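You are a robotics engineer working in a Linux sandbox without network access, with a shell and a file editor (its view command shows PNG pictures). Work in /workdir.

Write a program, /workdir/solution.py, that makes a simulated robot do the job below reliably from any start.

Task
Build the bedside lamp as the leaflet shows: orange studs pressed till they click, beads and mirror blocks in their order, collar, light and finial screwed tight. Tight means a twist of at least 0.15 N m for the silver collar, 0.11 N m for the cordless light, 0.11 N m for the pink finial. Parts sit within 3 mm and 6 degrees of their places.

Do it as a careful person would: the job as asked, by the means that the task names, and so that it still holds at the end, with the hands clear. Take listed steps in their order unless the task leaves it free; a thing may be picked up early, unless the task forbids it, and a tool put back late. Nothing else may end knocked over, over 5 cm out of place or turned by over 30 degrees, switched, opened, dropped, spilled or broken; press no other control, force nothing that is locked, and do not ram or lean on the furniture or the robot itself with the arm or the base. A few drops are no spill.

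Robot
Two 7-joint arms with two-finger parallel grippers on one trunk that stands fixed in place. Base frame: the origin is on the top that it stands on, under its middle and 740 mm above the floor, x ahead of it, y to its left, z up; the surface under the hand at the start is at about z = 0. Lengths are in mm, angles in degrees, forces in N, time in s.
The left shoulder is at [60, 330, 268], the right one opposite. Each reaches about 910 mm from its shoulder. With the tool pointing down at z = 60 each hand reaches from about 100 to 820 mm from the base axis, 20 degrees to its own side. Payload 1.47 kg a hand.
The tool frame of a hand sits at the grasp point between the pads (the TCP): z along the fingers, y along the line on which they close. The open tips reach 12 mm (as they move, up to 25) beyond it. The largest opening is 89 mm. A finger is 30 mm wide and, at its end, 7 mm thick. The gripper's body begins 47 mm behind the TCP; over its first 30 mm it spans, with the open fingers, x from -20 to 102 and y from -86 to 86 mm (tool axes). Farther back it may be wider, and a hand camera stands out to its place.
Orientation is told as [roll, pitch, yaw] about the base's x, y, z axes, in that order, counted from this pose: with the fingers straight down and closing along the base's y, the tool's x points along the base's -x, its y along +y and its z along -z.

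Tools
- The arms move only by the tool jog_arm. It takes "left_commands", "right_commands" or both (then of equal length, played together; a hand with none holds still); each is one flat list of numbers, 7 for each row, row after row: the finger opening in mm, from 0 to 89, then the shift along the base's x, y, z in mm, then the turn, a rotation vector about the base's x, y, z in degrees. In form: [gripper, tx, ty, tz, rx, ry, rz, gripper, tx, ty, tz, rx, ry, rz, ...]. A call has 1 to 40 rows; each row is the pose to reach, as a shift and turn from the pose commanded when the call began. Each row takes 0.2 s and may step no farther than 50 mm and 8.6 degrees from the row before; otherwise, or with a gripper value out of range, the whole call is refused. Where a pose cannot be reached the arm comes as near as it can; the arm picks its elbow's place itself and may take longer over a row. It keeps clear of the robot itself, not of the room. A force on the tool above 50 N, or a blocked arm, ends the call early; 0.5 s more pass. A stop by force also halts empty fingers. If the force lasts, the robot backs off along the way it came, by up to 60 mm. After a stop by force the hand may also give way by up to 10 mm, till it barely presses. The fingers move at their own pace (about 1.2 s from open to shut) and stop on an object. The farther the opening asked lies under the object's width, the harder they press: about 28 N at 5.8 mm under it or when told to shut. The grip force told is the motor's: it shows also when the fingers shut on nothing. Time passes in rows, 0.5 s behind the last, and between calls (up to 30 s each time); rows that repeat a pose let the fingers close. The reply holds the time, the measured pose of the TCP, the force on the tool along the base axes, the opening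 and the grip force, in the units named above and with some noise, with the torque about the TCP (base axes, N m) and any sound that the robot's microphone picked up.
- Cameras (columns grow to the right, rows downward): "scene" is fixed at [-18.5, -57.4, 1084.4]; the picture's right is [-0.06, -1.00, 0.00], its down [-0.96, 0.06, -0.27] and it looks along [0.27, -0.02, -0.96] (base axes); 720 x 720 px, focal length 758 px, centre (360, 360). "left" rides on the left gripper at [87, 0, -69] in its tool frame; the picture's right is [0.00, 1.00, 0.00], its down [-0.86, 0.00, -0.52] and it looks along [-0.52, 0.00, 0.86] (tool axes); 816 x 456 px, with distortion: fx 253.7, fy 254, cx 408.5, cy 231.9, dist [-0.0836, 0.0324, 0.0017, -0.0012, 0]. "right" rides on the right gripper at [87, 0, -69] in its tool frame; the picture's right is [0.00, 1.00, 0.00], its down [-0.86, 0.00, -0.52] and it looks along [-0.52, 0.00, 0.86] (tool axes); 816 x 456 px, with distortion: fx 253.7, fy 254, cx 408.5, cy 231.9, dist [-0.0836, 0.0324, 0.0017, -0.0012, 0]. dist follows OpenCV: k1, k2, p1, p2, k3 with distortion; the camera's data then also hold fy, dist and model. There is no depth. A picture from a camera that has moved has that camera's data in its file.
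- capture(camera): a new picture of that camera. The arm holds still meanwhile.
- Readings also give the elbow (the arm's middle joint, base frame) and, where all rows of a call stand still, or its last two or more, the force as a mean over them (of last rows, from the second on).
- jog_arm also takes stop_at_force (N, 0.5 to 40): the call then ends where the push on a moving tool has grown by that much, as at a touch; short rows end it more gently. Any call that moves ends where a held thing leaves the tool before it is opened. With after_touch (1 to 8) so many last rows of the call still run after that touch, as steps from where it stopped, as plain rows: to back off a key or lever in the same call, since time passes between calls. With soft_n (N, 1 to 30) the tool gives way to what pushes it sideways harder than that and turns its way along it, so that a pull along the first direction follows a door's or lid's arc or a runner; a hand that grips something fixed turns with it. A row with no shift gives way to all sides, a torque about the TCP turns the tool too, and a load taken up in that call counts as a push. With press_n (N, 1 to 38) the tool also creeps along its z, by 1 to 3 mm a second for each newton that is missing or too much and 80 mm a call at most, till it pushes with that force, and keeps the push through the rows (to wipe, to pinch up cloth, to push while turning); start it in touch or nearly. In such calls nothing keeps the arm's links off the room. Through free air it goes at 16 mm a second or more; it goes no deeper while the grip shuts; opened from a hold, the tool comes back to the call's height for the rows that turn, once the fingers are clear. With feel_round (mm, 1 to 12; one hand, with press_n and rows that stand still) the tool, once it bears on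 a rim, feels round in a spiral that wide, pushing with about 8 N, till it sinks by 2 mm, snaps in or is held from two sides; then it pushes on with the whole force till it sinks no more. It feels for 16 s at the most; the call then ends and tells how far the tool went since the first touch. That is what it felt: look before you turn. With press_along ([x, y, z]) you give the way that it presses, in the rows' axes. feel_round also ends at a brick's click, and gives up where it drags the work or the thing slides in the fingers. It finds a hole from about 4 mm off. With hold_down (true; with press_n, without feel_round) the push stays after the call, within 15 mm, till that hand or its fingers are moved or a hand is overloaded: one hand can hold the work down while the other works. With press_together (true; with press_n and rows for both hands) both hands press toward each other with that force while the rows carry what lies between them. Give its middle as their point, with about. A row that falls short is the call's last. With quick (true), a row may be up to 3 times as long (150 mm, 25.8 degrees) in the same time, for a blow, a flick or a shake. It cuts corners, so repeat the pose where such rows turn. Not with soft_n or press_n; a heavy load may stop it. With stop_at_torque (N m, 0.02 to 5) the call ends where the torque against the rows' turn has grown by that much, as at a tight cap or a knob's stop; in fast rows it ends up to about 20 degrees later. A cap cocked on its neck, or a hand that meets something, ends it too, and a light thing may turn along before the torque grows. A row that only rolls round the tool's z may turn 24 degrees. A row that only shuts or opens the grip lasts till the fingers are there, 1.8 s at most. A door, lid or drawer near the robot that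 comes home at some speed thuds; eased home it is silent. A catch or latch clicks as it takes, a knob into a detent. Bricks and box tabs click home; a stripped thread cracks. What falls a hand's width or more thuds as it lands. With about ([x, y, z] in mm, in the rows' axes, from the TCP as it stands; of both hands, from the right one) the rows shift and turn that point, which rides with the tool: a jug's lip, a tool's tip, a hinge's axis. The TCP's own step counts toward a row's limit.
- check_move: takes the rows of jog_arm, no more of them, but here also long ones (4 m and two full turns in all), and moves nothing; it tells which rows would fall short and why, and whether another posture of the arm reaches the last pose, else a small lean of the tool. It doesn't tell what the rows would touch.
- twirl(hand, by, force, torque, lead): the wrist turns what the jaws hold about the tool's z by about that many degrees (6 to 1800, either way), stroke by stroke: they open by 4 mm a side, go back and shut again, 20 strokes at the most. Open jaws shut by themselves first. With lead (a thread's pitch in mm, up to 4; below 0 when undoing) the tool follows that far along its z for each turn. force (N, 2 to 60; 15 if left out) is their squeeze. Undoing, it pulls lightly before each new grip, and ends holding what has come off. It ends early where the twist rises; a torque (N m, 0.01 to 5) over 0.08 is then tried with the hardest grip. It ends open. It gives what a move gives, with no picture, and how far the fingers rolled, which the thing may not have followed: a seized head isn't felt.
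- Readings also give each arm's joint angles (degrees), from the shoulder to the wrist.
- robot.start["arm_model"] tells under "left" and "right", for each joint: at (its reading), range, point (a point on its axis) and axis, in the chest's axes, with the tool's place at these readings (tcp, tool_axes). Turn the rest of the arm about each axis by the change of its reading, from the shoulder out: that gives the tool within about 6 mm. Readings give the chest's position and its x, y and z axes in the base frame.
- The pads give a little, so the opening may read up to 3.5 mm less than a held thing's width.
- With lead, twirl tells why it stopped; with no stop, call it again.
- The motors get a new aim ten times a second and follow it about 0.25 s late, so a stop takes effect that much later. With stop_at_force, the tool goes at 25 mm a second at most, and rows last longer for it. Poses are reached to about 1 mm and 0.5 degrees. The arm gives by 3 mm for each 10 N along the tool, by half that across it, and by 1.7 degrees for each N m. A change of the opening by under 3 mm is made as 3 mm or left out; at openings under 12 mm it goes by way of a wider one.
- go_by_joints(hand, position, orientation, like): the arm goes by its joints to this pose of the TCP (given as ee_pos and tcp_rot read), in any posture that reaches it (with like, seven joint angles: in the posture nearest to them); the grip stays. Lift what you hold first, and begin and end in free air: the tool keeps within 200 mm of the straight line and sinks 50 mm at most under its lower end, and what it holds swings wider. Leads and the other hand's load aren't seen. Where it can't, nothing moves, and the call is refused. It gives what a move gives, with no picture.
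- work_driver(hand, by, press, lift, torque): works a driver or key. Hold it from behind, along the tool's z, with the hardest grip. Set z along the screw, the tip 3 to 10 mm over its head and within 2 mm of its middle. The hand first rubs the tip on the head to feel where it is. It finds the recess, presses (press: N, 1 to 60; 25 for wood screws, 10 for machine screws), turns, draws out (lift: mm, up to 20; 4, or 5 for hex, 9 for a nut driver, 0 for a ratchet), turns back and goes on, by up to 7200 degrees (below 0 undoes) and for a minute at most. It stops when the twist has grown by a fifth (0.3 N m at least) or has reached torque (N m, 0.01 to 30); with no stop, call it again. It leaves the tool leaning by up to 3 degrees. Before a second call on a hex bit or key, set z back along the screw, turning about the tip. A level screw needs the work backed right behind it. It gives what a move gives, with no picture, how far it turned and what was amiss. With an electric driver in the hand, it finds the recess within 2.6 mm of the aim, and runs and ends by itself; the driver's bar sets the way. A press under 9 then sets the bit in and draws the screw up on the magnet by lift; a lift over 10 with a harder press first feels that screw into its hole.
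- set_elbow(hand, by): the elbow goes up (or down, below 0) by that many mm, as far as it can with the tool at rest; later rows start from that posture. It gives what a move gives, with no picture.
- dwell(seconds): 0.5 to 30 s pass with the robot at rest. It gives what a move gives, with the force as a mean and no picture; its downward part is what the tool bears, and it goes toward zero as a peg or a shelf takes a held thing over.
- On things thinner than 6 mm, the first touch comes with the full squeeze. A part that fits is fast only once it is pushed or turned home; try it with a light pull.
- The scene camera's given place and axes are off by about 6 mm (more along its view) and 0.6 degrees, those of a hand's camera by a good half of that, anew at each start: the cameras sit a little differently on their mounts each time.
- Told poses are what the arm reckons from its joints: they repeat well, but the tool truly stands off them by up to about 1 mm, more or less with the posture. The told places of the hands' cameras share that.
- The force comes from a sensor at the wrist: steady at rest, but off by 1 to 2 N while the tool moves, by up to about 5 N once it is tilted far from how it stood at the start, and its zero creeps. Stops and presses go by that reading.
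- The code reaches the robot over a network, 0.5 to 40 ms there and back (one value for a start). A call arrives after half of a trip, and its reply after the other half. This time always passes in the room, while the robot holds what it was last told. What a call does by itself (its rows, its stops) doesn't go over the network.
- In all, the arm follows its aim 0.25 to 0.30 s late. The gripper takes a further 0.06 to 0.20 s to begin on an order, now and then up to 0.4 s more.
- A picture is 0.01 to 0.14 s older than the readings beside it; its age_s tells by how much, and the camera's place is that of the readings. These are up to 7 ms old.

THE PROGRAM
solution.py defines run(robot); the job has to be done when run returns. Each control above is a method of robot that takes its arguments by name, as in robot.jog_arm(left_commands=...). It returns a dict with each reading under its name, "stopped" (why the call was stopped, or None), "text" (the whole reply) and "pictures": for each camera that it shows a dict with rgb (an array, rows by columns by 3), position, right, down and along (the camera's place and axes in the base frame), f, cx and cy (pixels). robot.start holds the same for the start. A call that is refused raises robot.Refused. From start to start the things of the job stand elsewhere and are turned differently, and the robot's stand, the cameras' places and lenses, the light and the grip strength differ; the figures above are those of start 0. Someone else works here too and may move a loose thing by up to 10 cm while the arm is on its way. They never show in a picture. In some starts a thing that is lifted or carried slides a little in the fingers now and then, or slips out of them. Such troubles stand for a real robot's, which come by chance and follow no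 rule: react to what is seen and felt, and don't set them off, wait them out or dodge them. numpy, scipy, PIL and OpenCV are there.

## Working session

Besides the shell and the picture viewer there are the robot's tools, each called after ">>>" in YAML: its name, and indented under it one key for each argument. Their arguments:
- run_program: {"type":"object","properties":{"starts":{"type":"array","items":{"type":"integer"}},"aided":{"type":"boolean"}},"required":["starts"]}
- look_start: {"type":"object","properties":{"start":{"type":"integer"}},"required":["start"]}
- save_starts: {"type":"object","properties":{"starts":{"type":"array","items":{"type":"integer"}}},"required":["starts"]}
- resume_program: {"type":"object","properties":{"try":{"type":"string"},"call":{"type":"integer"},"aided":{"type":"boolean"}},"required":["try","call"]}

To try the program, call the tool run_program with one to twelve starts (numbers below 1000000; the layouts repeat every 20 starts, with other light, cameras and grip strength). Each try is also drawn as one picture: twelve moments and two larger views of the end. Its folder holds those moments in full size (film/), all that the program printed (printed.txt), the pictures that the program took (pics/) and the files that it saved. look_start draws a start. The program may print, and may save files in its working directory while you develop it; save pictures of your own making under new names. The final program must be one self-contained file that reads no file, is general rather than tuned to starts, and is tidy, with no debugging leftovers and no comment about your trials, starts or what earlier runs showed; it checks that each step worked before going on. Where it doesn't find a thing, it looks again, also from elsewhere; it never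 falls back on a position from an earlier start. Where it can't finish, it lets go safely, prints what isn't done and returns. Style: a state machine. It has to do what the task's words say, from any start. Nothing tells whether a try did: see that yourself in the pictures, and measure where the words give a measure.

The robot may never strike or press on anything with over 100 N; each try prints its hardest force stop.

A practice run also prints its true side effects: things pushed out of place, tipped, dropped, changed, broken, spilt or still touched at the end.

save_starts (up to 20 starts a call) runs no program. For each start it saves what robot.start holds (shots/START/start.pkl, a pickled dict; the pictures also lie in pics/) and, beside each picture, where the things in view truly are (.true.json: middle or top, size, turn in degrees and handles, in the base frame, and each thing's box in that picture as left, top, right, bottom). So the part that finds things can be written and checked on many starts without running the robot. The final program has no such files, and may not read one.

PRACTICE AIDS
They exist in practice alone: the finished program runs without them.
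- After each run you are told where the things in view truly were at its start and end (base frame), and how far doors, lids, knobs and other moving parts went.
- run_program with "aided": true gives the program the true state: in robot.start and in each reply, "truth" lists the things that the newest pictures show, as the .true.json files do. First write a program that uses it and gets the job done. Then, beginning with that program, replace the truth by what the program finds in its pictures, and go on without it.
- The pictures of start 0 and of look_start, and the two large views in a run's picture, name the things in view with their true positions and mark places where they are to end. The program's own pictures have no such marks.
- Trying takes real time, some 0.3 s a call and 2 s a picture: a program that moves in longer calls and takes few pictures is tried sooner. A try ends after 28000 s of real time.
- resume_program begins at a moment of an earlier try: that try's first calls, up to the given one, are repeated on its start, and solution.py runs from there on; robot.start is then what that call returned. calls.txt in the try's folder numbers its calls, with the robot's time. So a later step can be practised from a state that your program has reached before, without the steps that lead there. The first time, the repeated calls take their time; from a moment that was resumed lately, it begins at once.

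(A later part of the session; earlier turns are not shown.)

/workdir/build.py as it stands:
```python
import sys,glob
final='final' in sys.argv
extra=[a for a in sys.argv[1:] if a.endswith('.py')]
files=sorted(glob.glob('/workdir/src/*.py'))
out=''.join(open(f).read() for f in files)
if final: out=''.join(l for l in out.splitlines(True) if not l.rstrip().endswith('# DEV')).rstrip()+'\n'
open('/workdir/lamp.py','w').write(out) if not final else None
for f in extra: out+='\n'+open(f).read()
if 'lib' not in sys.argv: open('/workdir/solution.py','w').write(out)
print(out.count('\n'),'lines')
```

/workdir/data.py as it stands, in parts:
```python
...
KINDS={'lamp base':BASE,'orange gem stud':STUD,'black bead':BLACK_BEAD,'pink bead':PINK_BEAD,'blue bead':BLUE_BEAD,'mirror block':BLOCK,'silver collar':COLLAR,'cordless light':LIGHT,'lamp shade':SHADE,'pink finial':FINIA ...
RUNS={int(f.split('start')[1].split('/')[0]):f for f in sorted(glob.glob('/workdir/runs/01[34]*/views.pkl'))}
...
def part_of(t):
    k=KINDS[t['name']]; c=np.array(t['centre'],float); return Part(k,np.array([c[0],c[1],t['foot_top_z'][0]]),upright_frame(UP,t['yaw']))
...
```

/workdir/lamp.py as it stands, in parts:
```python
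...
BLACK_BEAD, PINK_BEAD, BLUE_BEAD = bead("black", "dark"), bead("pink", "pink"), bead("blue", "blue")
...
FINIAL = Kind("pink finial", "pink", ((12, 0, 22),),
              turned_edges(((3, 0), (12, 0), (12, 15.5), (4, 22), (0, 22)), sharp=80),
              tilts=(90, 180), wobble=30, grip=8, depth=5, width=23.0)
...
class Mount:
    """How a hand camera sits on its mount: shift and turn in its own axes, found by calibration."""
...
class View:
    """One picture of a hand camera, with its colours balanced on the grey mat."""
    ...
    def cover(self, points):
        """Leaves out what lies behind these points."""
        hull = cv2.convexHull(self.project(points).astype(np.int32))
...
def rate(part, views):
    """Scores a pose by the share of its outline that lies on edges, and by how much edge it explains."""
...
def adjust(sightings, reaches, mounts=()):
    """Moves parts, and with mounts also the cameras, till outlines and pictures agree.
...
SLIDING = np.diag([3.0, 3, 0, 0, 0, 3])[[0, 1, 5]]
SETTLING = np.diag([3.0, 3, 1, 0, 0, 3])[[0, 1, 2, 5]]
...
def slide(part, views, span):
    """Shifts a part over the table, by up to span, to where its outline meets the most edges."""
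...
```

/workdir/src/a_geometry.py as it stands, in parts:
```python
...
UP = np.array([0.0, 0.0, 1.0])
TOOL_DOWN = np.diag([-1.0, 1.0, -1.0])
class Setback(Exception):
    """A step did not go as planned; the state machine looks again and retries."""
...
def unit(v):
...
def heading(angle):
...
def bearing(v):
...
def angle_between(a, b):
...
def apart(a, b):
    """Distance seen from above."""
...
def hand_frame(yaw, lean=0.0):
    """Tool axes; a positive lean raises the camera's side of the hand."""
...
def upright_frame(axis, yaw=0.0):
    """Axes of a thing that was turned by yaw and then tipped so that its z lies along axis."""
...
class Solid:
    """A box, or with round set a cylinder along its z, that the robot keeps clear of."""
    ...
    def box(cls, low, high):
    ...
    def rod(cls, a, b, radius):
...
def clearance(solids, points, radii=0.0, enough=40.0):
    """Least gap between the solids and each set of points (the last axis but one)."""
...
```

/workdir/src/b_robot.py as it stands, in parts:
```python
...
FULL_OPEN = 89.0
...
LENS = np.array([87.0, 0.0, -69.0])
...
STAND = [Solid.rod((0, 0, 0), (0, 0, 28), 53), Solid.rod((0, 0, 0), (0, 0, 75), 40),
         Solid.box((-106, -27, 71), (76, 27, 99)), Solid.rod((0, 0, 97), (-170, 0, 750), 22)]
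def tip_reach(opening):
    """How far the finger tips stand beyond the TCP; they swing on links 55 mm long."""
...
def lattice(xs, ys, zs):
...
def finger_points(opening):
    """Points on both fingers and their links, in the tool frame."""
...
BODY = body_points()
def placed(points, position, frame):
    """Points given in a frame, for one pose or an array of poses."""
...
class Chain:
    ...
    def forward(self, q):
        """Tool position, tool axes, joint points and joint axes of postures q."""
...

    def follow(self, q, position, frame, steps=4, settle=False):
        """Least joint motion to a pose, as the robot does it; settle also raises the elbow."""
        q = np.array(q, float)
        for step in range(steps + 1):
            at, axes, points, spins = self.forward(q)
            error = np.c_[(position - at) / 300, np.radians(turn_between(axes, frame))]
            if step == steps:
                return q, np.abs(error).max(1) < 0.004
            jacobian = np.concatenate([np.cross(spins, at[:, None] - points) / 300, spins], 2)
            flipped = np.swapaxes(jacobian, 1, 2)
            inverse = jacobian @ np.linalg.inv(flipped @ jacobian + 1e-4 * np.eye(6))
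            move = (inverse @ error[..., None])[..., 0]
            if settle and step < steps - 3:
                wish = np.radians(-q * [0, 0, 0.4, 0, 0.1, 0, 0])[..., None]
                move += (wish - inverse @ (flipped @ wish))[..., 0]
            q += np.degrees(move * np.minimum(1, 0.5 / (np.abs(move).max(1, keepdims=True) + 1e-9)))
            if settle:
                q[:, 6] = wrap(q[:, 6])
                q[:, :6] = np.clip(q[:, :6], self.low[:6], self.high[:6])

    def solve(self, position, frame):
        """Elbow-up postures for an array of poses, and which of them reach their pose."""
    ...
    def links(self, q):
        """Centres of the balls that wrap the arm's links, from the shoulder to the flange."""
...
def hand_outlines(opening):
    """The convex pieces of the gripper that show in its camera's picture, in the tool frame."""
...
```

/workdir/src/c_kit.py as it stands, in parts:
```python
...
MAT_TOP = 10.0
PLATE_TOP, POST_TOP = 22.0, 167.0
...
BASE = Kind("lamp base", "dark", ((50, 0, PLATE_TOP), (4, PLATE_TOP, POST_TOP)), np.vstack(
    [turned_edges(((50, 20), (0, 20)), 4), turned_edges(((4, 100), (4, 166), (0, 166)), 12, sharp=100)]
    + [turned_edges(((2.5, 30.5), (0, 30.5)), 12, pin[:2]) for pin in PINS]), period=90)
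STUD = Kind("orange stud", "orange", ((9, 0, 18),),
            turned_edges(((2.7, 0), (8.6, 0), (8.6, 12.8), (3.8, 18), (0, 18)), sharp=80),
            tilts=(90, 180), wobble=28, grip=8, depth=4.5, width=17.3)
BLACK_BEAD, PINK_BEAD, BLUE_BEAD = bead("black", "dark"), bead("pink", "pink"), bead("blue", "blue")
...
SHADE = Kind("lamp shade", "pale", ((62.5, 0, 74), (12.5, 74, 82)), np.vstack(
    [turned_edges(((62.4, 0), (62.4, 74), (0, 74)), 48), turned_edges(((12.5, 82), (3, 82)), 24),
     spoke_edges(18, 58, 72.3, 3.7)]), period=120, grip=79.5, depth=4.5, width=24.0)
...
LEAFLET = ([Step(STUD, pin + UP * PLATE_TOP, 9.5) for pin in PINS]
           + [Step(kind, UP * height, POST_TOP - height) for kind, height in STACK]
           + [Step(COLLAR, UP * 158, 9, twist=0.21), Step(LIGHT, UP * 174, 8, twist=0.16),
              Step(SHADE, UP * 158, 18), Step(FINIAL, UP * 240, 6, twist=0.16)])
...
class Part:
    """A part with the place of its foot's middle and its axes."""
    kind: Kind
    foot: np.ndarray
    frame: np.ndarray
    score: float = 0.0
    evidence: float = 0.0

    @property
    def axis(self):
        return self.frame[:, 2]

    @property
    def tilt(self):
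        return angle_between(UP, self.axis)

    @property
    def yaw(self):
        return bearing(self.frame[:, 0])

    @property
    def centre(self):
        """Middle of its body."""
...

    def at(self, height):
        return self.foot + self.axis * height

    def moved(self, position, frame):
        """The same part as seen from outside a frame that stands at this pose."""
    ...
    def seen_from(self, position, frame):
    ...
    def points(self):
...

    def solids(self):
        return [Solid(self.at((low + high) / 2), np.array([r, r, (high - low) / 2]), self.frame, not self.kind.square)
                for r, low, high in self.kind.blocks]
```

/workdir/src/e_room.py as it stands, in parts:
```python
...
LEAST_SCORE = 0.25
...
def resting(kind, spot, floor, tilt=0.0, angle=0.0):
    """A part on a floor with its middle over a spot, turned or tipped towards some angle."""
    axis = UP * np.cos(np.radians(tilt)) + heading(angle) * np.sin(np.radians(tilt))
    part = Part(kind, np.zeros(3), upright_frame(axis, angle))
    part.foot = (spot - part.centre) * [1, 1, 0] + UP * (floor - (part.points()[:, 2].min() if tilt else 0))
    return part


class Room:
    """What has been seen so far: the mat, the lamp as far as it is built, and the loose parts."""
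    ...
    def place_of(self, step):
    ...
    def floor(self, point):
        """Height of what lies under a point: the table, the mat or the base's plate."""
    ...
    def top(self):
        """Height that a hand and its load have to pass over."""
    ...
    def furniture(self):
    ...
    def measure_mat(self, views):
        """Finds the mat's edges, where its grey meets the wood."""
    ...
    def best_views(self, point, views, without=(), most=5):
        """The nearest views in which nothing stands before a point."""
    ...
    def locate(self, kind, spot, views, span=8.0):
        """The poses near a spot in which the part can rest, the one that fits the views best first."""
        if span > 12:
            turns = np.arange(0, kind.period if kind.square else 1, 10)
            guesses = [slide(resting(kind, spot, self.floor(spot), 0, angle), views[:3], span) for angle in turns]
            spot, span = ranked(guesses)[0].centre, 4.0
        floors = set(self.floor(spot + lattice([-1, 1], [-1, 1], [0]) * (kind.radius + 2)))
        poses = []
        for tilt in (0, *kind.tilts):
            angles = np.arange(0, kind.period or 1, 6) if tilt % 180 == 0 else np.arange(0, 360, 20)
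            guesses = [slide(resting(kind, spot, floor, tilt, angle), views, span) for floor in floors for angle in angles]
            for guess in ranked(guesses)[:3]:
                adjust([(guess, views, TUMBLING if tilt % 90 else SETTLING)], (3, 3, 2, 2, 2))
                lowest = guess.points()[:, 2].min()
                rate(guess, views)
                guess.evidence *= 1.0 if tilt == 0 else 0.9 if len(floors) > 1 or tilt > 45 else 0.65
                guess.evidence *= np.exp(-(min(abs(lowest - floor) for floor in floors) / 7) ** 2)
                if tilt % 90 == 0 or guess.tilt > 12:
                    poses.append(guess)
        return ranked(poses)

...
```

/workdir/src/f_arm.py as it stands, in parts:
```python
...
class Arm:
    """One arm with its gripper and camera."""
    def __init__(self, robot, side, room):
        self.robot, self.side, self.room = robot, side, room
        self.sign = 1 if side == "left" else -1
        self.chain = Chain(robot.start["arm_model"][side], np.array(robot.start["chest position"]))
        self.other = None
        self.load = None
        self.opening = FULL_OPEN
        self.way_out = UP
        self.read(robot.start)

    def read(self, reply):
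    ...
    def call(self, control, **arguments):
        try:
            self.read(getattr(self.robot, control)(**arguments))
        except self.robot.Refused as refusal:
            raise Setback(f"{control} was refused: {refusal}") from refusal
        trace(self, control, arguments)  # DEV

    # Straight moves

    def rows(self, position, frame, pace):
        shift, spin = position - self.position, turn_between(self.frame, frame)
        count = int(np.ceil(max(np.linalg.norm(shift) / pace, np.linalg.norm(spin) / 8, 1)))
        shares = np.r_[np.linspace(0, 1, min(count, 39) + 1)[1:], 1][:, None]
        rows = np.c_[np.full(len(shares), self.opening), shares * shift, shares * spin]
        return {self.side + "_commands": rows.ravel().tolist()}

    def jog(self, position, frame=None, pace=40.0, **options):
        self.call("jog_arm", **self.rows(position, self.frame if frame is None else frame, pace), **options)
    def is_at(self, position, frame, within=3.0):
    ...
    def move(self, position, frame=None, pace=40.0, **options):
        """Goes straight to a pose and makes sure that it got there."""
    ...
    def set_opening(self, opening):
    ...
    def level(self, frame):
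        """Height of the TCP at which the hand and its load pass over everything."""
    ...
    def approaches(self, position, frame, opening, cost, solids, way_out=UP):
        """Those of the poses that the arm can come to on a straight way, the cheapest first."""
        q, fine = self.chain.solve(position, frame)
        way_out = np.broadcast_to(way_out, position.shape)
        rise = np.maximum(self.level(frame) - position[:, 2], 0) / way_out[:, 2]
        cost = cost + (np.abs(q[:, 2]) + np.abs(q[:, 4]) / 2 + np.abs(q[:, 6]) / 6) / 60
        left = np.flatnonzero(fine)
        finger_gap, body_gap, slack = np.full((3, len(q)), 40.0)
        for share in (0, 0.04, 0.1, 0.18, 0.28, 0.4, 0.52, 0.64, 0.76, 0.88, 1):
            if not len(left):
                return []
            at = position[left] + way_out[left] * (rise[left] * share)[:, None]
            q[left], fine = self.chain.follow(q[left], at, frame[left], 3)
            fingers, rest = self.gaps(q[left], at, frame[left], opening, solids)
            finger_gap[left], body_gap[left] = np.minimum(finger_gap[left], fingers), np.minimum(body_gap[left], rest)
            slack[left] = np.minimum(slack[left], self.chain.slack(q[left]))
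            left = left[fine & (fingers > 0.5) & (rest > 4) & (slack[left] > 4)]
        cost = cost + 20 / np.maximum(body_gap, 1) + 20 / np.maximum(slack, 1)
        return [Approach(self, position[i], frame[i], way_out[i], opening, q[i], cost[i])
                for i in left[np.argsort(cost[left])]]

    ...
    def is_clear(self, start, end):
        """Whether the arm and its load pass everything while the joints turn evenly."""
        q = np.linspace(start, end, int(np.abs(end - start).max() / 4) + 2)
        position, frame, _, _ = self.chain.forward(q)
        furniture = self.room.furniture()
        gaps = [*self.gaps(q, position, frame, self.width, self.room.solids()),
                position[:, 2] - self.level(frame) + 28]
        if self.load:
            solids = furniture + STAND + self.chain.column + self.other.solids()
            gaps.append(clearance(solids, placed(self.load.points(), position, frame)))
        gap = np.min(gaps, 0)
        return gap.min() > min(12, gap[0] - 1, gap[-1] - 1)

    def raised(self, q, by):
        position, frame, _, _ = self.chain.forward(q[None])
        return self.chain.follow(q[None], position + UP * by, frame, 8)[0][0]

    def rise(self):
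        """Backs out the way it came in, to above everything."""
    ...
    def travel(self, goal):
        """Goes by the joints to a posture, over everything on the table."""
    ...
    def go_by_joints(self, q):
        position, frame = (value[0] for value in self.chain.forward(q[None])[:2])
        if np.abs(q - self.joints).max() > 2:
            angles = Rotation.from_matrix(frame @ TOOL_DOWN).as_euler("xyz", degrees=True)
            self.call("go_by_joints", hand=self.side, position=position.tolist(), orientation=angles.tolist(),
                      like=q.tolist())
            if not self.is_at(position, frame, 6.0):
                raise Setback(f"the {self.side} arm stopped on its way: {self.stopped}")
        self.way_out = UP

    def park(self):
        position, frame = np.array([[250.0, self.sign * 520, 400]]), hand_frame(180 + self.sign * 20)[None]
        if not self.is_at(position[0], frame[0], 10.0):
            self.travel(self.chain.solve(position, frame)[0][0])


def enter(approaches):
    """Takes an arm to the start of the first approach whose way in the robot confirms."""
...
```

```bash
cd /workdir && python - <<'EOF'
def sub(f,a,b,n=1):
    s=open(f).read(); assert a in s,(f,a); open(f,'w').write(s.replace(a,b,n))
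f='src/e_room.py'
sub(f,'''                lowest = guess.points()[:, 2].min()
                rate(guess, views)
''','''                sunk = min(np.array(list(floors)) - guess.bottom, key=abs)
                rate(guess, views)
''')
sub(f,'''                guess.evidence *= np.exp(-(min(abs(lowest - floor) for floor in floors) / 7) ** 2)
''','''                guess.evidence *= np.exp(-(sunk / 7) ** 2)
                guess.foot = guess.foot + UP * sunk * (tilt % 90 == 0)
''')
sub(f,"(floor - (part.points()[:, 2].min() if tilt else 0))","(floor - part.bottom)")
sub('src/c_kit.py','''    def at(self, height):''','''    @property
    def bottom(self):
        """Height of its lowest point."""
        return self.points()[:, 2].min() if self.tilt > 1 else self.foot[2]

    def at(self, height):''')
f='src/f_arm.py'
sub(f,'''        self.other = None
''','''        self.home = self.chain.solve(np.array([[250.0, self.sign * 520, 400]]), hand_frame(180 + self.sign * 20)[None])[0][0]
        self.mount = Mount()
        self.other = None
''')
sub(f,'''        trace(self, control, arguments)  # DEV
''','''        trace(self, control, arguments)  # DEV
        if self.load and self.width < self.load.kind.width - 5:
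            name, self.load = self.load.kind.name, None
            raise Setback(f"the {name} slipped out of the fingers")

    def look(self):
        reply = self.robot.capture(camera=self.side)
        hand = [placed(points, self.position, self.frame) for points in hand_outlines(self.width)]
        view = View(reply["pictures"][self.side], self.mount, hand)
        record(self, view, reply)  # DEV
        return view
''')
sub(f,'''    def solids(self):
        """This arm as an obstacle for the other one."""
        balls = self.chain.links(self.joints[None])[0]
        return ([Solid.rod(a, b, 75) for a, b in ((self.chain.shoulder, balls[3]), (balls[3], balls[8]))]
                + [Solid.rod(balls[8], self.position + self.frame[:, 2] * 25, 110)] + self.chain.column)

    def gaps(self, q, position, frame, opening, solids):
        """Room left for the fingers and for the rest of the arm."""
        robot = STAND + self.other.solids()
''','''    def solids(self, q):
        """This arm in a posture, as an obstacle for the other one."""
        balls = self.chain.links(q[None])[0]
        position, frame = self.chain.pose(q)
        return ([Solid.rod(a, b, 75) for a, b in ((self.chain.shoulder, balls[3]), (balls[3], balls[8]))]
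                + [Solid.rod(balls[8], position + frame[:, 2] * 25, 110)] + self.chain.column)

    def gaps(self, q, position, frame, opening, solids, other):
        """Room left for the fingers and for the rest of the arm."""
        robot = STAND + other
''')
sub(f,'''        left = np.flatnonzero(fine)
''','''        left, parked = np.flatnonzero(fine), self.other.solids(self.other.home)
''')
sub(f,"frame[left], opening, solids)","frame[left], opening, solids, parked)")
sub(f,'''        furniture = self.room.furniture()
        gaps = [*self.gaps(q, position, frame, self.width, self.room.solids()),
                position[:, 2] - self.level(frame) + 28]
        if self.load:
            solids = furniture + STAND + self.chain.column + self.other.solids()
''','''        other = self.other.solids(self.other.joints)
        gaps = [*self.gaps(q, position, frame, self.width, self.room.solids(), other),
                position[:, 2] - self.level(frame) + 28]
        if self.load:
            solids = self.room.furniture() + STAND + self.chain.column + other
''')
sub(f,'''        position, frame, _, _ = self.chain.forward(q[None])
        return self.chain.follow(q[None], position + UP * by, frame, 8)[0][0]''','''        position, frame = self.chain.pose(q)
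        return self.chain.follow(q[None], position + UP * by, frame, 8)[0][0]''')
sub(f,"position, frame = (value[0] for value in self.chain.forward(q[None])[:2])","position, frame = self.chain.pose(q)")
sub(f,'''        position, frame = np.array([[250.0, self.sign * 520, 400]]), hand_frame(180 + self.sign * 20)[None]
        if not self.is_at(position[0], frame[0], 10.0):
            self.travel(self.chain.solve(position, frame)[0][0])
''','''        if not self.is_at(*self.chain.pose(self.home), 10.0):
            self.travel(self.home)
''')
sub('src/b_robot.py','''    def follow(self, q,''','''    def pose(self, q):
        position, frame, _, _ = self.forward(q[None])
        return position[0], frame[0]

    def follow(self, q,''')
EOF
cat > src/g_plans.py <<'EOF'


# ----------------------------------------------------------------------------- choosing hand poses

LEANS = np.arange(-40, 71, 5)
LEANED = np.array([hand_frame(0, lean) for lean in LEANS])
SPREAD = 14.0


def cheapest(arms, position, frame, cost, ways, solids):
    """Approaches to the cheapest poses that can be reached; each way is an opening, a slant and its cost."""
    found, order = [], np.argsort(cost)
    for batch in np.array_split(order, len(order) // 60 + 1):
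        if len(batch) and (len(found) < 4 or cost[batch[0]] + 2 < min(approach.cost for approach in found)):
            for arm, (opening, slant, extra) in product(arms, ways):
                way_out = unit(UP * (1 - slant) - frame[batch, :, 2] * slant)
                found += arm.approaches(position[batch], frame[batch], opening, cost[batch] + extra, solids, way_out)
    return found


def viewpoints(arms, point, distance, earlier, solids):
    """Approaches from which a camera sees a point, from another side than the earlier views."""
    yaws, leans = lattice(np.arange(0, 360, 20), [0, -20, -40, 20], [0]).T[:2]
    frame = np.array([hand_frame(yaw, lean) for yaw, lean in zip(yaws, leans)])
    position = point - frame[:, :, 2] * distance
    lens = position + frame @ LENS
    cost = np.abs(leans + 8) / 12
    for view in earlier:
        cost += 3 * np.maximum(unit(lens - point) @ unit(view.position - point) - 0.65, 0) / 0.35 * 2
    sight = np.linspace(point, lens, 40, axis=1)[:, 3:]
    cost += 10 * (clearance(solids + STAND + arms[0].room.columns, sight) < 8)
    return cheapest(arms, position, frame, cost, [(FULL_OPEN, 1, 0)], solids)


def rightings(load):
    """For each lean of the hand: what it costs to set its load down so, and the TCP's height over the floor."""
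    kind, upward = load.kind, LEANED[:, 2].T
    under_load = -(load.points() @ upward).min(0)
    under_hand = np.maximum(6 - (BODY @ upward).min(0), 1.5 - (finger_points(kind.width) @ upward).min(0))
    fall = np.maximum(under_hand - under_load, 0)
    tilt = np.degrees(np.arccos(np.clip(load.axis @ upward, -1, 1)))
    cost = np.where(tilt < kind.wobble, 6 * (tilt / kind.wobble) ** 2, 15 + np.abs(tilt - 90) / 3)
    return cost + fall / 3 + np.abs(LEANS) / 60, under_load + fall


def can_fit(load, step):
    """Whether a part sits straight and deep enough in the fingers to go to its place as it is."""
    grip = load.at(load.kind.grip)
    return (angle_between(load.axis, -UP) < 6 and abs(grip[0]) < (2.0 if step.twist else 7.0)
            and tip_reach(load.kind.width) - grip[2] > load.kind.depth / 3)


def grips(arms, part, step):
    """Approaches that take a part by its sides: fit for its place if that can be, else fit for righting it."""
    kind, room = part.kind, arms[0].room
    if kind.square:
        yaws = [bearing(side) + turned for side in part.frame.T[:2] if abs(side[2]) < 0.4 for turned in (90, 270)]
    else:
        yaws = np.arange(0, 360, 15) if abs(part.axis[2]) > 0.99 else bearing(part.axis) + np.array([0, 180])
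    leans = LEANS if len(yaws) < 5 else LEANS[::2]
    poses = []
    for yaw, lean in product(yaws, leans):
        frame = hand_frame(yaw, lean)
        for shift, shallow in product((0, -5, 5, -9, 9), (0, 1.5, 3) if part.tilt < 60 else (-2.5, 0, 1.5)):
            position = part.at(kind.grip) - frame @ [shift, 0, tip_reach(kind.width) - kind.depth + shallow]
            poses.append((position, frame, abs(shift) / 4 + abs(lean) / 20 + shallow * 4 / kind.depth))
    position, frame, cost = (np.array(column) for column in zip(*poses))
    gap = clearance(room.solids([part]), placed(finger_points(kind.width), position, frame), enough=5.0)
    position, frame, cost = position[gap > 0.9], frame[gap > 0.9], cost[gap > 0.9]
    for i, pose in enumerate(zip(position, frame)):
        load = part.seen_from(*pose)
        cost[i] += 0 if can_fit(load, step) else 8 + rightings(load)[0].min()
    ways = [(kind.width + SPREAD, 0, 0), (kind.width + SPREAD / 2, 0, 3), (kind.width + SPREAD, 0.8, 1)]
    return cheapest(arms, position, frame, cost, ways, room.solids())


def set_downs(arm):
    """Approaches that put the arm's load on a free spot of the mat, as upright as can be."""
    room, load = arm.room, arm.load
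    low, high = room.mat.centre - room.mat.half, room.mat.centre + room.mat.half
    margin = 35 + load.kind.radius
    spots = lattice(np.arange(high[0] - margin - 15, low[0] + margin, -25), np.arange(low[1] + margin, high[1] - margin, 25), [MAT_TOP])
    solids = [solid for part in room.parts() for solid in part.solids()]
    free = clearance(solids, spots[:, None] + UP * 8, enough=100.0) - load.kind.radius
    reach = np.min([np.linalg.norm(spots - column.shoulder * [1, 1, 0], axis=1) for column in (arm.chain, arm.other.chain)], 0)
    awkward = 240 / np.maximum(free, 1) + np.maximum(310 - reach, 0) / 8 + np.abs(spots[:, 1] - arm.sign * 150) / 200
    costs, heights = rightings(load)
    poses = []
    for spot, i, yaw in product(np.argsort(awkward)[:25], np.argsort(costs)[:3], range(0, 360, 30)):
        frame = hand_frame(yaw, LEANS[i])
        position = (spots[spot] - frame @ load.centre) * [1, 1, 0] + UP * (MAT_TOP + heights[i])
        poses.append((position, frame, costs[i] + awkward[spot]))
    position, frame, cost = (np.array(column) for column in zip(*poses))
    return cheapest([arm], position, frame, cost, [(load.kind.width + SPREAD, 0, 0)], room.solids())


def fittings(arm, step):
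    """Approaches that bring the arm's load to where it meets its pin or post, square with the base."""
    load, place = arm.load, arm.room.place_of(step)
    period = np.gcd(load.kind.period, 90) if load.kind.period else 5
    yaws = place.yaw - bearing(TOOL_DOWN @ load.frame[:, 0]) + np.arange(0, 360, period)
    frame = np.array([hand_frame(yaw) for yaw in yaws])
    position = place.at(0 if load.kind is STUD else step.lead_in) - frame @ load.foot
    return arm.approaches(position, frame, load.kind.width + SPREAD, 0.0, arm.room.solids())
EOF
cat > src/h_builder.py <<'EOF'


# ----------------------------------------------------------------------------- the job

OVERVIEW = ((290, 400, 340, 180, 16), (290, 130, 340, 180, 16), (230, 130, 340, 180, -10), (330, 400, 340, 180, -15),
            (350, 60, 240, 180, 0), (350, 60, 330, 90, 0), (350, 60, 330, 270, 0), (350, 60, 240, 20, 0),
            (350, 0, 400, 180, 0))
MOST_SETBACKS = 10
POST_IN_HAND = 45.0


class LampBuilder:
    """The state machine: each state does one thing, checks it and returns the next state."""

    def __init__(self, robot):
        self.room = Room()
        self.arms = left, right = [Arm(robot, side, self.room) for side in ("left", "right")]
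        left.other, right.other = right, left
        self.room.columns = left.chain.column + right.chain.column
        self.arm = left
        self.part = None         # the loose part that is being worked on
        self.views = []          # the latest close views of it
        self.last_seen = None    # where something went missing
        self.setbacks = 0        # in the present step

    @property
    def step(self):
        return LEAFLET[len(self.room.built)]

    def run(self):
        state = self.survey
        while state:
            note('STATE', state.__name__, len(self.room.built), 'setbacks', self.setbacks, 't', round(time.time() - T0))  # DEV
            try:
                state = state()
            except Setback as setback:
                print(f"Step {len(self.room.built) + 1}: {setback}.")
                note('SETBACK', setback)  # DEV
                self.setbacks += 1
                state = self.recover if self.setbacks < MOST_SETBACKS else self.give_up

    # Finding things

    def overview(self):
        """Pictures of the whole mat and what lies round it."""
        views, aside = [], 25 * heading(100 * self.setbacks) * (self.setbacks > 0)
        turns = np.array([0, -20, 20, -40, 40, -60, 60])
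        for arm, (x, y, z, yaw, lean) in product(self.arms, OVERVIEW):
            position = np.array([x, arm.sign * y, max(z, self.room.top() + 60)]) + aside
            frames = np.array([hand_frame(arm.sign * yaw + turned, lean) for turned in turns])
            approaches = arm.approaches(np.tile(position, (len(turns), 1)), frames, FULL_OPEN, np.abs(turns) / 10,
                                        self.room.solids())
            if approaches:
                views.append(self.look_from(approaches))
        return views

    def look_from(self, approaches):
        approach = enter(approaches)
        self.arm = approach.arm
        self.arm.opening = FULL_OPEN
        self.arm.move(approach.position, approach.frame)
        return self.arm.look()

    def look_at(self, point, distance, earlier, without=()):
        arms = [self.arm] if abs(point[1]) < 60 else [self.arms[int(point[1] < 0)]]
        solids = self.room.solids(without)
        return self.look_from(viewpoints(arms, point, distance, earlier, solids)
                              or viewpoints(self.arms, point, distance + 70, earlier, solids))

    def missing(self):
        kinds = [step.kind for step in LEAFLET[len(self.room.built):]] + [BASE] * (self.room.base is None)
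        for part in self.room.loose:
            kinds.remove(part.kind)
        return kinds

    def find_missing(self, views, around=None):
        for large in (True, False):
            self.room.search([kind for kind in self.missing() if (kind.radius > 30) == large], views, around)

    def survey(self):
        """Finds the mat, the base and every part, and calibrates the cameras on them."""
        room, mounts = self.room, [arm.mount for arm in self.arms]
        room.base, room.loose = None, []
        views = self.overview()
        room.measure_mat(views)
        marks = [resting(kind, spot, room.floor(spot)) for kind in (STUD, PINK_BEAD, BLUE_BEAD)
                 for spot in room.spots(kind, views)[:4]]
        adjust([(mark, room.best_views(mark.centre, views, most=30), SLIDING) for mark in marks], (12, 10, 8, 6, 4, 3), mounts)
        room.measure_mat(views)
        self.find_missing(views)
        adjust([(part, room.best_views(part.centre, views, [part], 30), SLIDING) for part in room.parts() if part.tilt < 1],
               (3, 2, 2, 2), mounts)
        note('mounts', *[m.error.round(1) for m in mounts], 'mat', room.mat.centre - room.mat.half, room.mat.centre + room.mat.half)  # DEV
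        for part in room.parts(): audit('survey', part, views)  # DEV
        if room.base is None or len(self.missing()) > 4:
            raise Setback("the kit does not show")
        return self.choose

    def search(self):
        """Looks for what is missing: first round where it was, then everywhere."""
        around, self.last_seen = self.last_seen, None
        if around is None:
            views = self.overview()
        else:
            views = []
            for _ in range(3):
                views.append(self.look_at(around * [1, 1, 0] + UP * MAT_TOP, 230, views))
        self.find_missing(views, around)
        for part in self.room.parts(): audit('search', part, views)  # DEV
        if around is None and self.lacks_for_step():
            raise Setback(f"the {self.step.kind.name if self.room.base else BASE.name} is nowhere to be seen")
        return self.choose

    def lacks_for_step(self):
        return self.room.base is None or all(part.kind is not self.step.kind for part in self.room.loose)

    def lose(self, part):
        """Forgets a part that is no longer where it was seen."""
        self.room.loose.remove(part)
        self.last_seen = part.centre
        raise Setback(f"the {part.kind.name} is not where it was")

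    def choose(self):
        if len(self.room.built) == len(LEAFLET):
            return self.finish
        if self.last_seen is not None or self.lacks_for_step():
            return self.search
        parts = [part for part in self.room.loose if part.kind is self.step.kind]
        if self.part not in parts or self.setbacks % 4 == 3:
            self.part = min(parts, key=lambda part: (part is self.part, apart(part.centre, self.arm.position)))
        return self.examine

    def examine(self):
        """Looks at the part from close by, from side after side, till it is sure how it lies."""
        part, self.views = self.part, []
        point = part.at(part.kind.grip) if part.kind is SHADE else part.centre
        for distance in (130, 100, 100, 100):
            self.views.append(self.look_at(point, distance, self.views, [part] * (part.kind is not SHADE)))
            if len(self.views) > 1:
                best, *others = self.room.locate(part.kind, part.centre, self.views, 12.0)
                audit('examine', best, self.views, [(round(p.tilt), round(p.evidence)) for p in [best] + others[:5]])  # DEV
                if best.score < LEAST_SCORE:
                    self.lose(part)
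                if all(other.evidence < 0.7 * best.evidence for other in others if angle_between(other.axis, best.axis) > 20):
                    break
        part.foot, part.frame, part.score = best.foot, best.frame, best.score
        return self.pick

    # Handling

    def pick(self):
        part, kind = self.part, self.part.kind
        approach = enter(grips(self.arms, part, self.step))
        arm = self.arm = approach.arm
        load = part.seen_from(approach.position, approach.frame)
        note('   grip', load.at(kind.grip).round(1), load.axis.round(2), 'opening', approach.opening, 'cost', round(approach.cost, 1))  # DEV
        arm.opening = approach.opening
        arm.move(approach.position + approach.way_out * 45, approach.frame)
        view, before = arm.look(), part.foot
        adjust([(slide(part, [view], 4.0), [view], SLIDING[:2])], (3, 2, 2))
        rate(part, [view])
        audit('hover', part, [view], (part.foot - before).round(1))  # DEV
        if part.score < LEAST_SCORE * 0.8:
            self.lose(part)
        arm.move(approach.position + part.foot - before, approach.frame, stop_at_force=10)
        arm.set_opening(0)
        if abs(arm.width - kind.width) > 4.5:
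            arm.set_opening(approach.opening)
            raise Setback(f"the fingers did not close on the {kind.name}")
        arm.load = part.seen_from(arm.position, arm.frame)
        arm.load.foot[1] -= arm.load.at(kind.grip)[1]
        self.room.loose.remove(part)
        arm.rise()
        return self.carry if can_fit(load, self.step) else self.set_down

    def set_down(self):
        """Puts the load on a free spot of the mat, to be looked at and taken anew."""
        arm = self.arm
        approach = enter(set_downs(arm))
        arm.move(approach.position + UP * 12, approach.frame)
        in_hand(arm, arm.look())  # DEV
        arm.jog(approach.position - UP * 1.5, approach.frame, stop_at_force=4)
        if not arm.is_at(approach.position, approach.frame, 12.0):
            raise Setback("the way down to the mat is blocked")
        part = self.release()
        note('   set down', part.centre.round(), 'tilt', round(part.tilt))  # DEV
        self.part = resting(part.kind, part.centre, MAT_TOP, 0 if part.tilt < part.kind.wobble else 90, bearing(part.axis))
        self.room.loose.append(self.part)
        arm.rise()
        return self.examine

    def release(self):
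        arm = self.arm
        part, arm.load = arm.load.moved(arm.position, arm.frame), None
        arm.set_opening(part.kind.width + SPREAD)
        return part

    def sight_lamp(self, view):
        """Brings the base's place up to date, and tells where the step's part is to go."""
        base = self.room.base
        before = base.foot  # DEV
        adjust([(base, [view], SLIDING)], (4, 3, 2, 2))
        rate(base, [view])
        audit('lamp', base, [view], (base.foot - before).round(1))  # DEV
        return self.room.place_of(self.step)

    def carry(self):
        """Brings the load right over its pin or post."""
        arm, step = self.arm, self.step
        approach = enter(fittings(arm, step))
        for height in (30.0, 8.0):
            view = arm.look()
            in_hand(arm, view)  # DEV
            view.cover(arm.load.moved(arm.position, arm.frame).points())
            goal = self.sight_lamp(view).at(step.lead_in + height) - approach.frame @ arm.load.foot
            if height > 10 and arm.position[2] - goal[2] < 20:
                goal[2] -= 22
                arm.move(goal, approach.frame, stop_at_force=8)
                break
            arm.move(goal, approach.frame, stop_at_force=8)
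        return self.fit

    def press(self, force, feel):
        self.arm.call("jog_arm", **{self.arm.side + "_commands": [self.arm.opening, 0, 0, 0, 0, 0, 0] * 5},
                      press_n=force, feel_round=feel)
        note('   ', self.arm.text[-400:].replace('\n', ' | ') if VERBOSE else '')  # DEV

    def height_left(self):
        arm = self.arm
        return (arm.position + arm.frame @ arm.load.foot - self.room.place_of(self.step).foot)[2]

    def fit(self):
        """Feels the load onto its pin or post and lowers it."""
        arm, step = self.arm, self.step
        if step.kind is STUD:
            self.press(28, 4)
            note('   left', self.height_left())  # DEV
            if "snap" not in arm.heard:
                raise Setback("the stud did not click")
        elif step.twist:
            self.press(8, 3)
            note('   left', self.height_left())  # DEV
            if self.height_left() > step.lead_in - 2:
                raise Setback(f"the {step.kind.name} did not find its thread")
            return self.screw
        else:
            for _ in range(3):
                self.press(8, 4)
                note('   left', self.height_left())  # DEV
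                if self.height_left() < 3 or arm.position[2] < MAT_TOP + POST_TOP - POST_IN_HAND + 8:
                    break
            else:
                raise Setback(f"the {step.kind.name} did not slide on")
        self.release()
        return self.check

    def screw(self):
        arm, step = self.arm, self.step
        in_hand(arm, arm.look())  # DEV
        arm.load = None
        for _ in range(5):
            arm.call("twirl", hand=arm.side, by=720, force=25, torque=step.twist, lead=1.25)
            note('   ', arm.text[-400:].replace('\n', ' | ') if VERBOSE else '')  # DEV
            if "torque asked" in (arm.stopped or ""):
                break
        else:
            raise Setback(f"the {step.kind.name} does not get tight")
        arm.set_opening(step.kind.width + SPREAD)
        return self.check

    def check(self):
        """Looks whether the part sits in its place."""
        arm, step = self.arm, self.step
        arm.move(arm.position + UP * 50)
        arm.rise() if step.kind is not STUD else None
        view = arm.look()
        place = self.sight_lamp(view)
        adjust([(place, [view], SETTLING[2:])], (4, 3, 2, 2))
        rate(place, [view])
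        audit('check', place, [view], (place.foot - self.room.place_of(step).foot).round(1))  # DEV
        self.room.built.append(Part(step.kind, step.place, place.seen_from(self.room.base.foot, self.room.base.frame).frame))
        self.setbacks = 0
        return self.choose

    # Ending

    def recover(self):
        arm = self.arm
        arm.rise()
        return self.set_down if arm.load else self.choose if self.room.base else self.survey

    def finish(self):
        for arm in self.arms:
            arm.park()
        print("The lamp is built.")

    def give_up(self):
        print("Not done:", ", ".join(step.kind.name for step in LEAFLET[len(self.room.built):]) + ".")


def run(robot):
    LampBuilder(robot).run()
    dump()  # DEV
EOF
cat > src/z_dev.py <<'EOF'
import sys, pickle, time  # DEV
np.set_printoptions(precision=1, suppress=True, linewidth=200)  # DEV
TRACE, LOG, T0, VERBOSE = [], [], time.time(), True  # DEV
def note(*words):  # DEV
    if not TRACE: TRACE.append(open('trace.txt', 'w', buffering=1))  # DEV
    print(*words, file=TRACE[0])  # DEV
def trace(arm, control, arguments):  # DEV
    extra = {k: v for k, v in arguments.items() if not k.endswith('commands') and k not in ('hand', 'position', 'orientation', 'like')}  # DEV
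    rpy = Rotation.from_matrix(arm.frame @ TOOL_DOWN).as_euler('xyz', degrees=True)  # DEV
    note('      .', arm.side[0], control[:5], extra or '', np.round(arm.position, 1), np.round(rpy).astype(int), 'F', np.round(arm.force).astype(int), 'w', arm.width, np.round(arm.joints).astype(int) if control[0] == 'g' else '', arm.stopped or '', arm.heard)  # DEV
def record(arm, view, reply):  # DEV
    view.truth, view.number = reply.get('truth') or [], len(LOG)  # DEV
    pic = dict(reply['pictures'][arm.side]); pic['rgb'] = cv2.imencode('.png', pic['rgb'])[1]  # DEV
    pose = lambda p: (p.kind.name, p.foot.copy(), p.frame.copy()) if p else None  # DEV
    entry = dict(tag=sys._getframe(2).f_code.co_name, side=arm.side, pic=pic, position=arm.position, frame=arm.frame, width=arm.width, truth=view.truth, load=pose(arm.load), mount=arm.mount.error.copy(), base=pose(arm.room.base), built=len(arm.room.built), loose=[pose(p) for p in arm.room.loose])  # DEV
    LOG.append(0); pickle.dump(entry, open('views.pks', 'ab'))  # DEV
def truth_of(part, views):  # DEV
    things = [t for v in views for t in v.truth if t['name'].split()[-1] == part.kind.name.split()[-1] and t['name'][:3] == part.kind.name[:3]]  # DEV
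    return min(things[::-1], key=lambda t: round(np.linalg.norm(t['centre'] - part.at(part.kind.height / 2)))) if things else None  # DEV
def audit(tag, part, views, *more):  # DEV
    t = truth_of(part, views)  # DEV
    against = ('err', part.at(part.kind.height / 2) - t['centre'], 'true tilt', t['tilt'], 'yaw', t['yaw'], t['foot_top_z']) if t else ()  # DEV
    note('   ', tag, '#%d' % views[-1].number, part.kind.name, part.foot, 'tilt %d yaw %d score %.2f' % (part.tilt, part.yaw, part.score), *more, *against)  # DEV
def in_hand(arm, view):  # DEV
    part = arm.load.moved(arm.position, arm.frame)  # DEV
    t = truth_of(part, [view]); rate(part, [view]); s0 = part.score  # DEV
    off = (t['centre'] - part.at(part.kind.height / 2)) @ arm.frame if t else None  # DEV
    ways = np.zeros((4, 6)); ways[:3, :3] = arm.frame.T * [[2], [0.5], [2]]; ways[3, 3:] = arm.frame[:, 1] * 4  # DEV
    adjust([(part, [view], ways)], (6, 4, 3, 2, 2)); rate(part, [view]); seen = part.seen_from(arm.position, arm.frame)  # DEV
    note('    in hand #%d' % view.number, part.kind.name, 'score %.2f -> %.2f' % (s0, part.score), 'seen off', seen.centre - arm.load.centre, 'axis x %.1f' % np.degrees(seen.axis[0] - arm.load.axis[0]), 'true off', off, 'tilt', t and t['tilt'])  # DEV
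def dump():  # DEV
    print('real time', round(time.time() - T0), 'pictures', len(LOG))  # DEV
EOF
cat > dev/plan0.py <<'EOF'
import sys; sys.path.insert(0,'/workdir')
from data import *
import json,time
class Fake:
    def __init__(s,st): s.start=st
def setup(s):
    st=pickle.load(open(f'/workdir/shots/{s}/start.pkl','rb')); b=LampBuilder(Fake(st)); room=b.room
    things=json.load(open(f'/workdir/shots/{s}/pics/000_scene.true.json'))['things']
    for t in things:
        k=KINDS[t['name']]; c=np.array(t['centre'],float)
        if k is BASE: room.base=Part(k,np.array([c[0],c[1],10.]),upright_frame(UP,t['yaw'])); continue
        ang=t['yaw'] if not 5<t['tilt']<60 else 180
        p=resting(k,c,t['foot_top_z'][0],t['tilt'] if t['tilt']>3 else 0,ang); room.loose.append(p)
    bx,by=room.base.foot[:2]; near=190 if bx>368 else 141
    room.mat=Solid.box((near-3,by-433,-10),(near+321,by+433,10))
    return b
if __name__=='__main__':
  for s in map(int,sys.argv[1:]):
    b=setup(s); room=b.room; out=[]; t0=time.time()
    for step in LEAFLET:
        part=[p for p in room.loose if p.kind is step.kind][0]; line=''
        for n in range(4):
            v=viewpoints([b.arms[int(part.foot[1]<0)]],part.centre if part.kind is not SHADE else part.at(79),100,[],room.solids([part]))
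            if not v: line+=' NOVIEW'
            g=sorted(grips(b.arms,part,step),key=lambda a:a.cost)
            if not g: line+=' NOGRIP'; arm=None; break
            a=g[0]; arm=a.arm; arm.load=part.seen_from(a.position,a.frame); room.loose.remove(part)
            lean=np.degrees(np.arcsin(a.frame[2,0]))
            if a.cost>4: line+=' [%s T%d %s lean%d x%.0f op%d c%.0f n%d]'%(part.foot[:2].round().astype(int),part.tilt,arm.side[0],lean,arm.load.at(part.kind.grip)[0],a.opening-part.kind.width,a.cost,len(g))
            if can_fit(arm.load,step): break
            d=sorted(set_downs(arm),key=lambda a:a.cost)
            if not d: line+=' NODOWN'; arm.load=arm=None; break
            q=arm.load.moved(d[0].position,d[0].frame); arm.load=None
            line+=' down(lean%d tilt%d fall%.0f c%.0f)'%(np.degrees(np.arcsin(d[0].frame[2,0])),q.tilt,q.bottom-10,d[0].cost)
            part=resting(q.kind,q.centre,10,0 if q.tilt<q.kind.wobble else 90,bearing(q.axis)); room.loose.append(part)
        if arm and arm.load:
            f=fittings(arm,step); arm.load=None
            if not f or f[0].cost>5: line+=' FIT n%d c%.0f'%(len(f),f[0].cost if f else 0)
        room.built.append(Part(step.kind,step.place,np.eye(3)))
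        if line: out.append('   '+step.kind.name.split()[-1]+line)
    print(s,room.base.foot,round(time.time()-t0)); print('\n'.join(out),flush=True)
EOF
export OMP_NUM_THREADS=1 OPENBLAS_NUM_THREADS=1; python build.py lib && (timeout 550 python dev/plan0.py 0 3 > /tmp/a.txt 2>&1 & timeout 550 python dev/plan0.py 10 18 > /tmp/b.txt 2>&1; wait); cat /tmp/a.txt /tmp/b.txt
```

```text
1407 lines
0 [392. -53.  10.] 21
   bead [[ 186 -154] T27 l lean-25 x-0 op14 c4 n144]
   collar [[ 217 -451] T0 r lean-10 x0 op14 c13 n165] down(lean-9 tilt0 fall0 c5)
   light [[ 499 -191] T90 r lean-19 x-0 op14 c11 n283] down(lean70 tilt0 fall0 c8)
3 [393.  17.  10.] 25
   stud [[ 161 -256] T0 l lean-20 x9 op14 c14 n54] down(lean-19 tilt0 fall0 c5)
   stud NOGRIP
   stud NOGRIP
   bead [[55 74] T0 l lean0 x0 op14 c5 n47]
   block NOGRIP
   block NOGRIP
   light [[ 463 -149] T90 r lean-19 x9 op14 c13 n167] down(lean70 tilt0 fall0 c8)
   shade [[ 242 -359] T0 r lean-10 x-0 op14 c13 n39] down(lean-10 tilt0 fall0 c8)
   finial NOGRIP
10 [269.  36.  10.] 33
   stud [[ 128 -166] T0 l lean-19 x9 op14 c13 n54] down(lean-19 tilt0 fall0 c5)
   stud [[ 115 -129] T179 l lean-19 x-0 op14 c32 n40] down(lean65 tilt95 fall8 c28) [[403 381] T89 l lean0 x-9 op14 c15 n225] down(lean65 tilt24 fall-0 c13)
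   bead [[  2 209] T0 l lean-29 x9 op14 c17 n41] down(lean-25 tilt4 fall-0 c6)
   bead [[86 29] T0 r lean-10 x-5 op14 c17 n60] down(lean-5 tilt4 fall0 c5)
   collar [[ 282 -399] T0 r lean0 x0 op14 c6 n234]
   light [[ 373 -189] T90 l lean-19 x-0 op14 c11 n293] down(lean70 tilt0 fall0 c7)
18 [354. -92.  10.] 20
   stud [[ 255 -429] T0 r lean-10 x0 op14 c12 n120] down(lean-9 tilt0 fall0 c5)
   block NOGRIP
   collar NOGRIP
   light [[ 368 -239] T90 r lean-15 x9 op14 c20 n229] down(lean70 tilt4 fall0 c15)
```

```bash
cd /workdir && export OMP_NUM_THREADS=1 OPENBLAS_NUM_THREADS=1; cat > /tmp/m.py <<'EOF'
import sys; sys.path.insert(0,'/workdir')
from data import *
import json
out={}
for s in range(20):
    st=pickle.load(open(f'/workdir/shots/{s}/start.pkl','rb'))
    v=View(st['pictures']['scene'],Mount(),[]); room=Room()
    things=json.load(open(f'/workdir/shots/{s}/pics/000_scene.true.json'))['things']
    marks=[(part_of(t),[v],np.zeros((1,6))) for t in things if t['tilt']<1 and KINDS[t['name']] in (STUD,PINK_BEAD,BLUE_BEAD,FINIAL,BLACK_BEAD)]
    adjust(marks,(12,12,8,6,4,3,2),[v.mount])
    try: room.measure_mat([v])
    except Setback as e: print(e)
    a=(room.mat.centre-room.mat.half)[:2],(room.mat.centre+room.mat.half)[:2]; b=''
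    if s in RUNS:
        views,_=load(s,('survey','calib'),True); room.measure_mat(views); b=(room.mat.centre-room.mat.half)[:2],(room.mat.centre+room.mat.half)[:2]
    out[s]=b or a
    print(s,a,b,[t['centre'][:2] for t in things if t['name']=='lamp base'],[(t['name'].split()[-1],t['centre'][:2],t['tilt']) for t in things if t['foot_top_z'][0]<8])
pickle.dump(out,open('dev/mats.pkl','wb'))
EOF
python /tmp/m.py | sed 's/array//g'
```

```text
0 (([ 192., -487.]), ([511., 377.])) (([ 190., -488.]), ([511., 378.])) [[392.0, -53.0]] [('bead', [183.0, -154.0], 28), ('stud', [173.0, 20.0], 0)]
1 (([ 142., -387.]), ([462., 478.]))  [[366.0, 56.0]] [('bead', [70.0, 59.0], 0)]
the mat's edges do not show
2 (([ 120., -600.]), ([470., 600.])) (([ 192., -438.]), ([513., 429.])) [[395.0, -30.0]] [('bead', [184.0, 260.0], 34), ('stud', [168.0, 82.0], 0), ('stud', [142.0, -22.0], 0)]
3 (([ 192., -436.]), ([510., 427.])) (([ 191., -436.]), ([511., 429.])) [[393.0, 17.0]] [('bead', [55.0, 74.0], 0), ('stud', [161.0, -256.0], 0), ('stud', [168.0, -116.0], 90)]
4 (([ 141., -540.]), ([463., 327.]))  [[317.0, -78.0]] [('bead', [98.0, -77.0], 0), ('bead', [92.0, 127.0], 0), ('stud', [122.0, -137.0], 0)]Traceback (most recent call last):
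  File "/tmp/m.py", line 9, in <module>
    marks=[(part_of(t),[v],np.zeros((1,6))) for t in things if t['tilt']<1 and KINDS[t['name']] in (STUD,PINK_BEAD,BLUE_BEAD,FINIAL,BLACK_BEAD)]
                                                                               ~~~~~^^^^^^^^^^^
KeyError: 'leaflet'
```

```bash
cd /workdir && export OMP_NUM_THREADS=1 OPENBLAS_NUM_THREADS=1; sed -i "s/\['things'\]$/['things']; things=[t for t in things if t['name'] in KINDS]/" /tmp/m.py; python /tmp/m.py | sed 's/array//g' | tail -n +7; python - <<'EOF'
import json
for s in range(20):
    print(s,[(t['name'],t['centre'],t['size'],t['yaw'],t['tilt']) for t in json.load(open(f'/workdir/shots/{s}/pics/000_scene.true.json'))['things'] if t['name']=='leaflet'], end=' ')
EOF
```

```text
the mat's edges do not show
5 (([ 120., -600.]), ([470., 600.]))  [[323.0, 43.0]] [('stud', [174.0, -182.0], 0)]
the mat's edges do not show
6 (([ 120., -600.]), ([470., 600.]))  [[265.0, -105.0]] [('bead', [95.0, -174.0], 0), ('bead', [87.0, -14.0], 0)]
7 (([ 192., -338.]), ([512., 528.]))  [[378.0, 78.0]] [('bead', [119.0, 120.0], 0)]
the mat's edges do not show
8 (([ 120., -600.]), ([470., 600.]))  [[409.0, -20.0]] [('bead', [93.0, 90.0], 0), ('stud', [152.0, 57.0], 0), ('stud', [173.0, -311.0], 0), ('stud', [157.0, -96.0], 0)]
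9 (([ 186., -510.]), ([508., 356.])) (([ 185., -511.]), ([506., 356.])) [[310.0, -77.0]] [('stud', [171.0, -297.0], 0)]
10 (([ 142., -487.]), ([462., 378.])) (([ 141., -488.]), ([462., 378.])) [[269.0, 36.0]] [('bead', [56.0, 152.0], 0), ('bead', [2.0, 209.0], 0), ('bead', [86.0, 29.0], 0), ('stud', [128.0, -166.0], 0), ('stud', [115.0, -129.0], 180)]
11 (([ 196., -443.]), ([519., 424.]))  [[314.0, 32.0]] [('bead', [180.0, 189.0], 24), ('bead', [86.0, 192.0], 0), ('stud', [173.0, -225.0], 0), ('stud', [157.0, -29.0], 0)]
the mat's edges do not show
12 (([ 120., -600.]), ([470., 600.])) (([ 190., -558.]), ([510., 307.])) [[440.0, 137.0]] [('stud', [146.0, 59.0], 90)]
the mat's edges do not show
13 (([ 120., -600.]), ([470., 600.]))  [[315.0, 91.0]] []
14 (([ 192., -337.]), ([512., 528.]))  [[423.0, 99.0]] [('stud', [176.0, 99.0], 0)]
the mat's edges do not show
15 (([ 120., -600.]), ([470., 600.]))  [[428.0, -118.0]] [('bead', [183.0, -19.0], 30), ('stud', [179.0, -128.0], 0)]
16 (([ 192., -338.]), ([512., 528.])) (([ 192., -338.]), ([513., 529.])) [[398.0, 130.0]] [('bead', [179.0, 268.0], 25), ('stud', [165.0, -192.0], 0)]
the mat's edges do not show
17 (([ 120., -600.]), ([470., 600.])) (([ 187., -424.]), ([507., 444.])) [[438.0, 51.0]] [('bead', [178.0, 212.0], 31), ('stud', [154.0, 128.0], 0), ('stud', [175.0, -154.0], 0)]
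the mat's edges do not show
18 (([ 120., -600.]), ([470., 600.])) (([ 189., -538.]), ([511., 328.])) [[354.0, -92.0]] [('bead', [114.0, 105.0], 0), ('collar', [138.0, -445.0], 146)]
the mat's edges do not show
19 (([ 120., -600.]), ([470., 600.]))  [[357.0, 93.0]] [('stud', [164.0, -128.0], 0), ('stud', [164.0, 105.0], 0)]
0 [] 1 [] 2 [] 3 [] 4 [] 5 [('leaflet', [627.0, 45.0, 133.0], [420.0, 193.0, 265.0], -90.0, 0)] 6 [] 7 [] 8 [] 9 [] 10 [] 11 [] 12 [] 13 [] 14 [] 15 [] 16 [] 17 [] 18 [] 19 [] 
```

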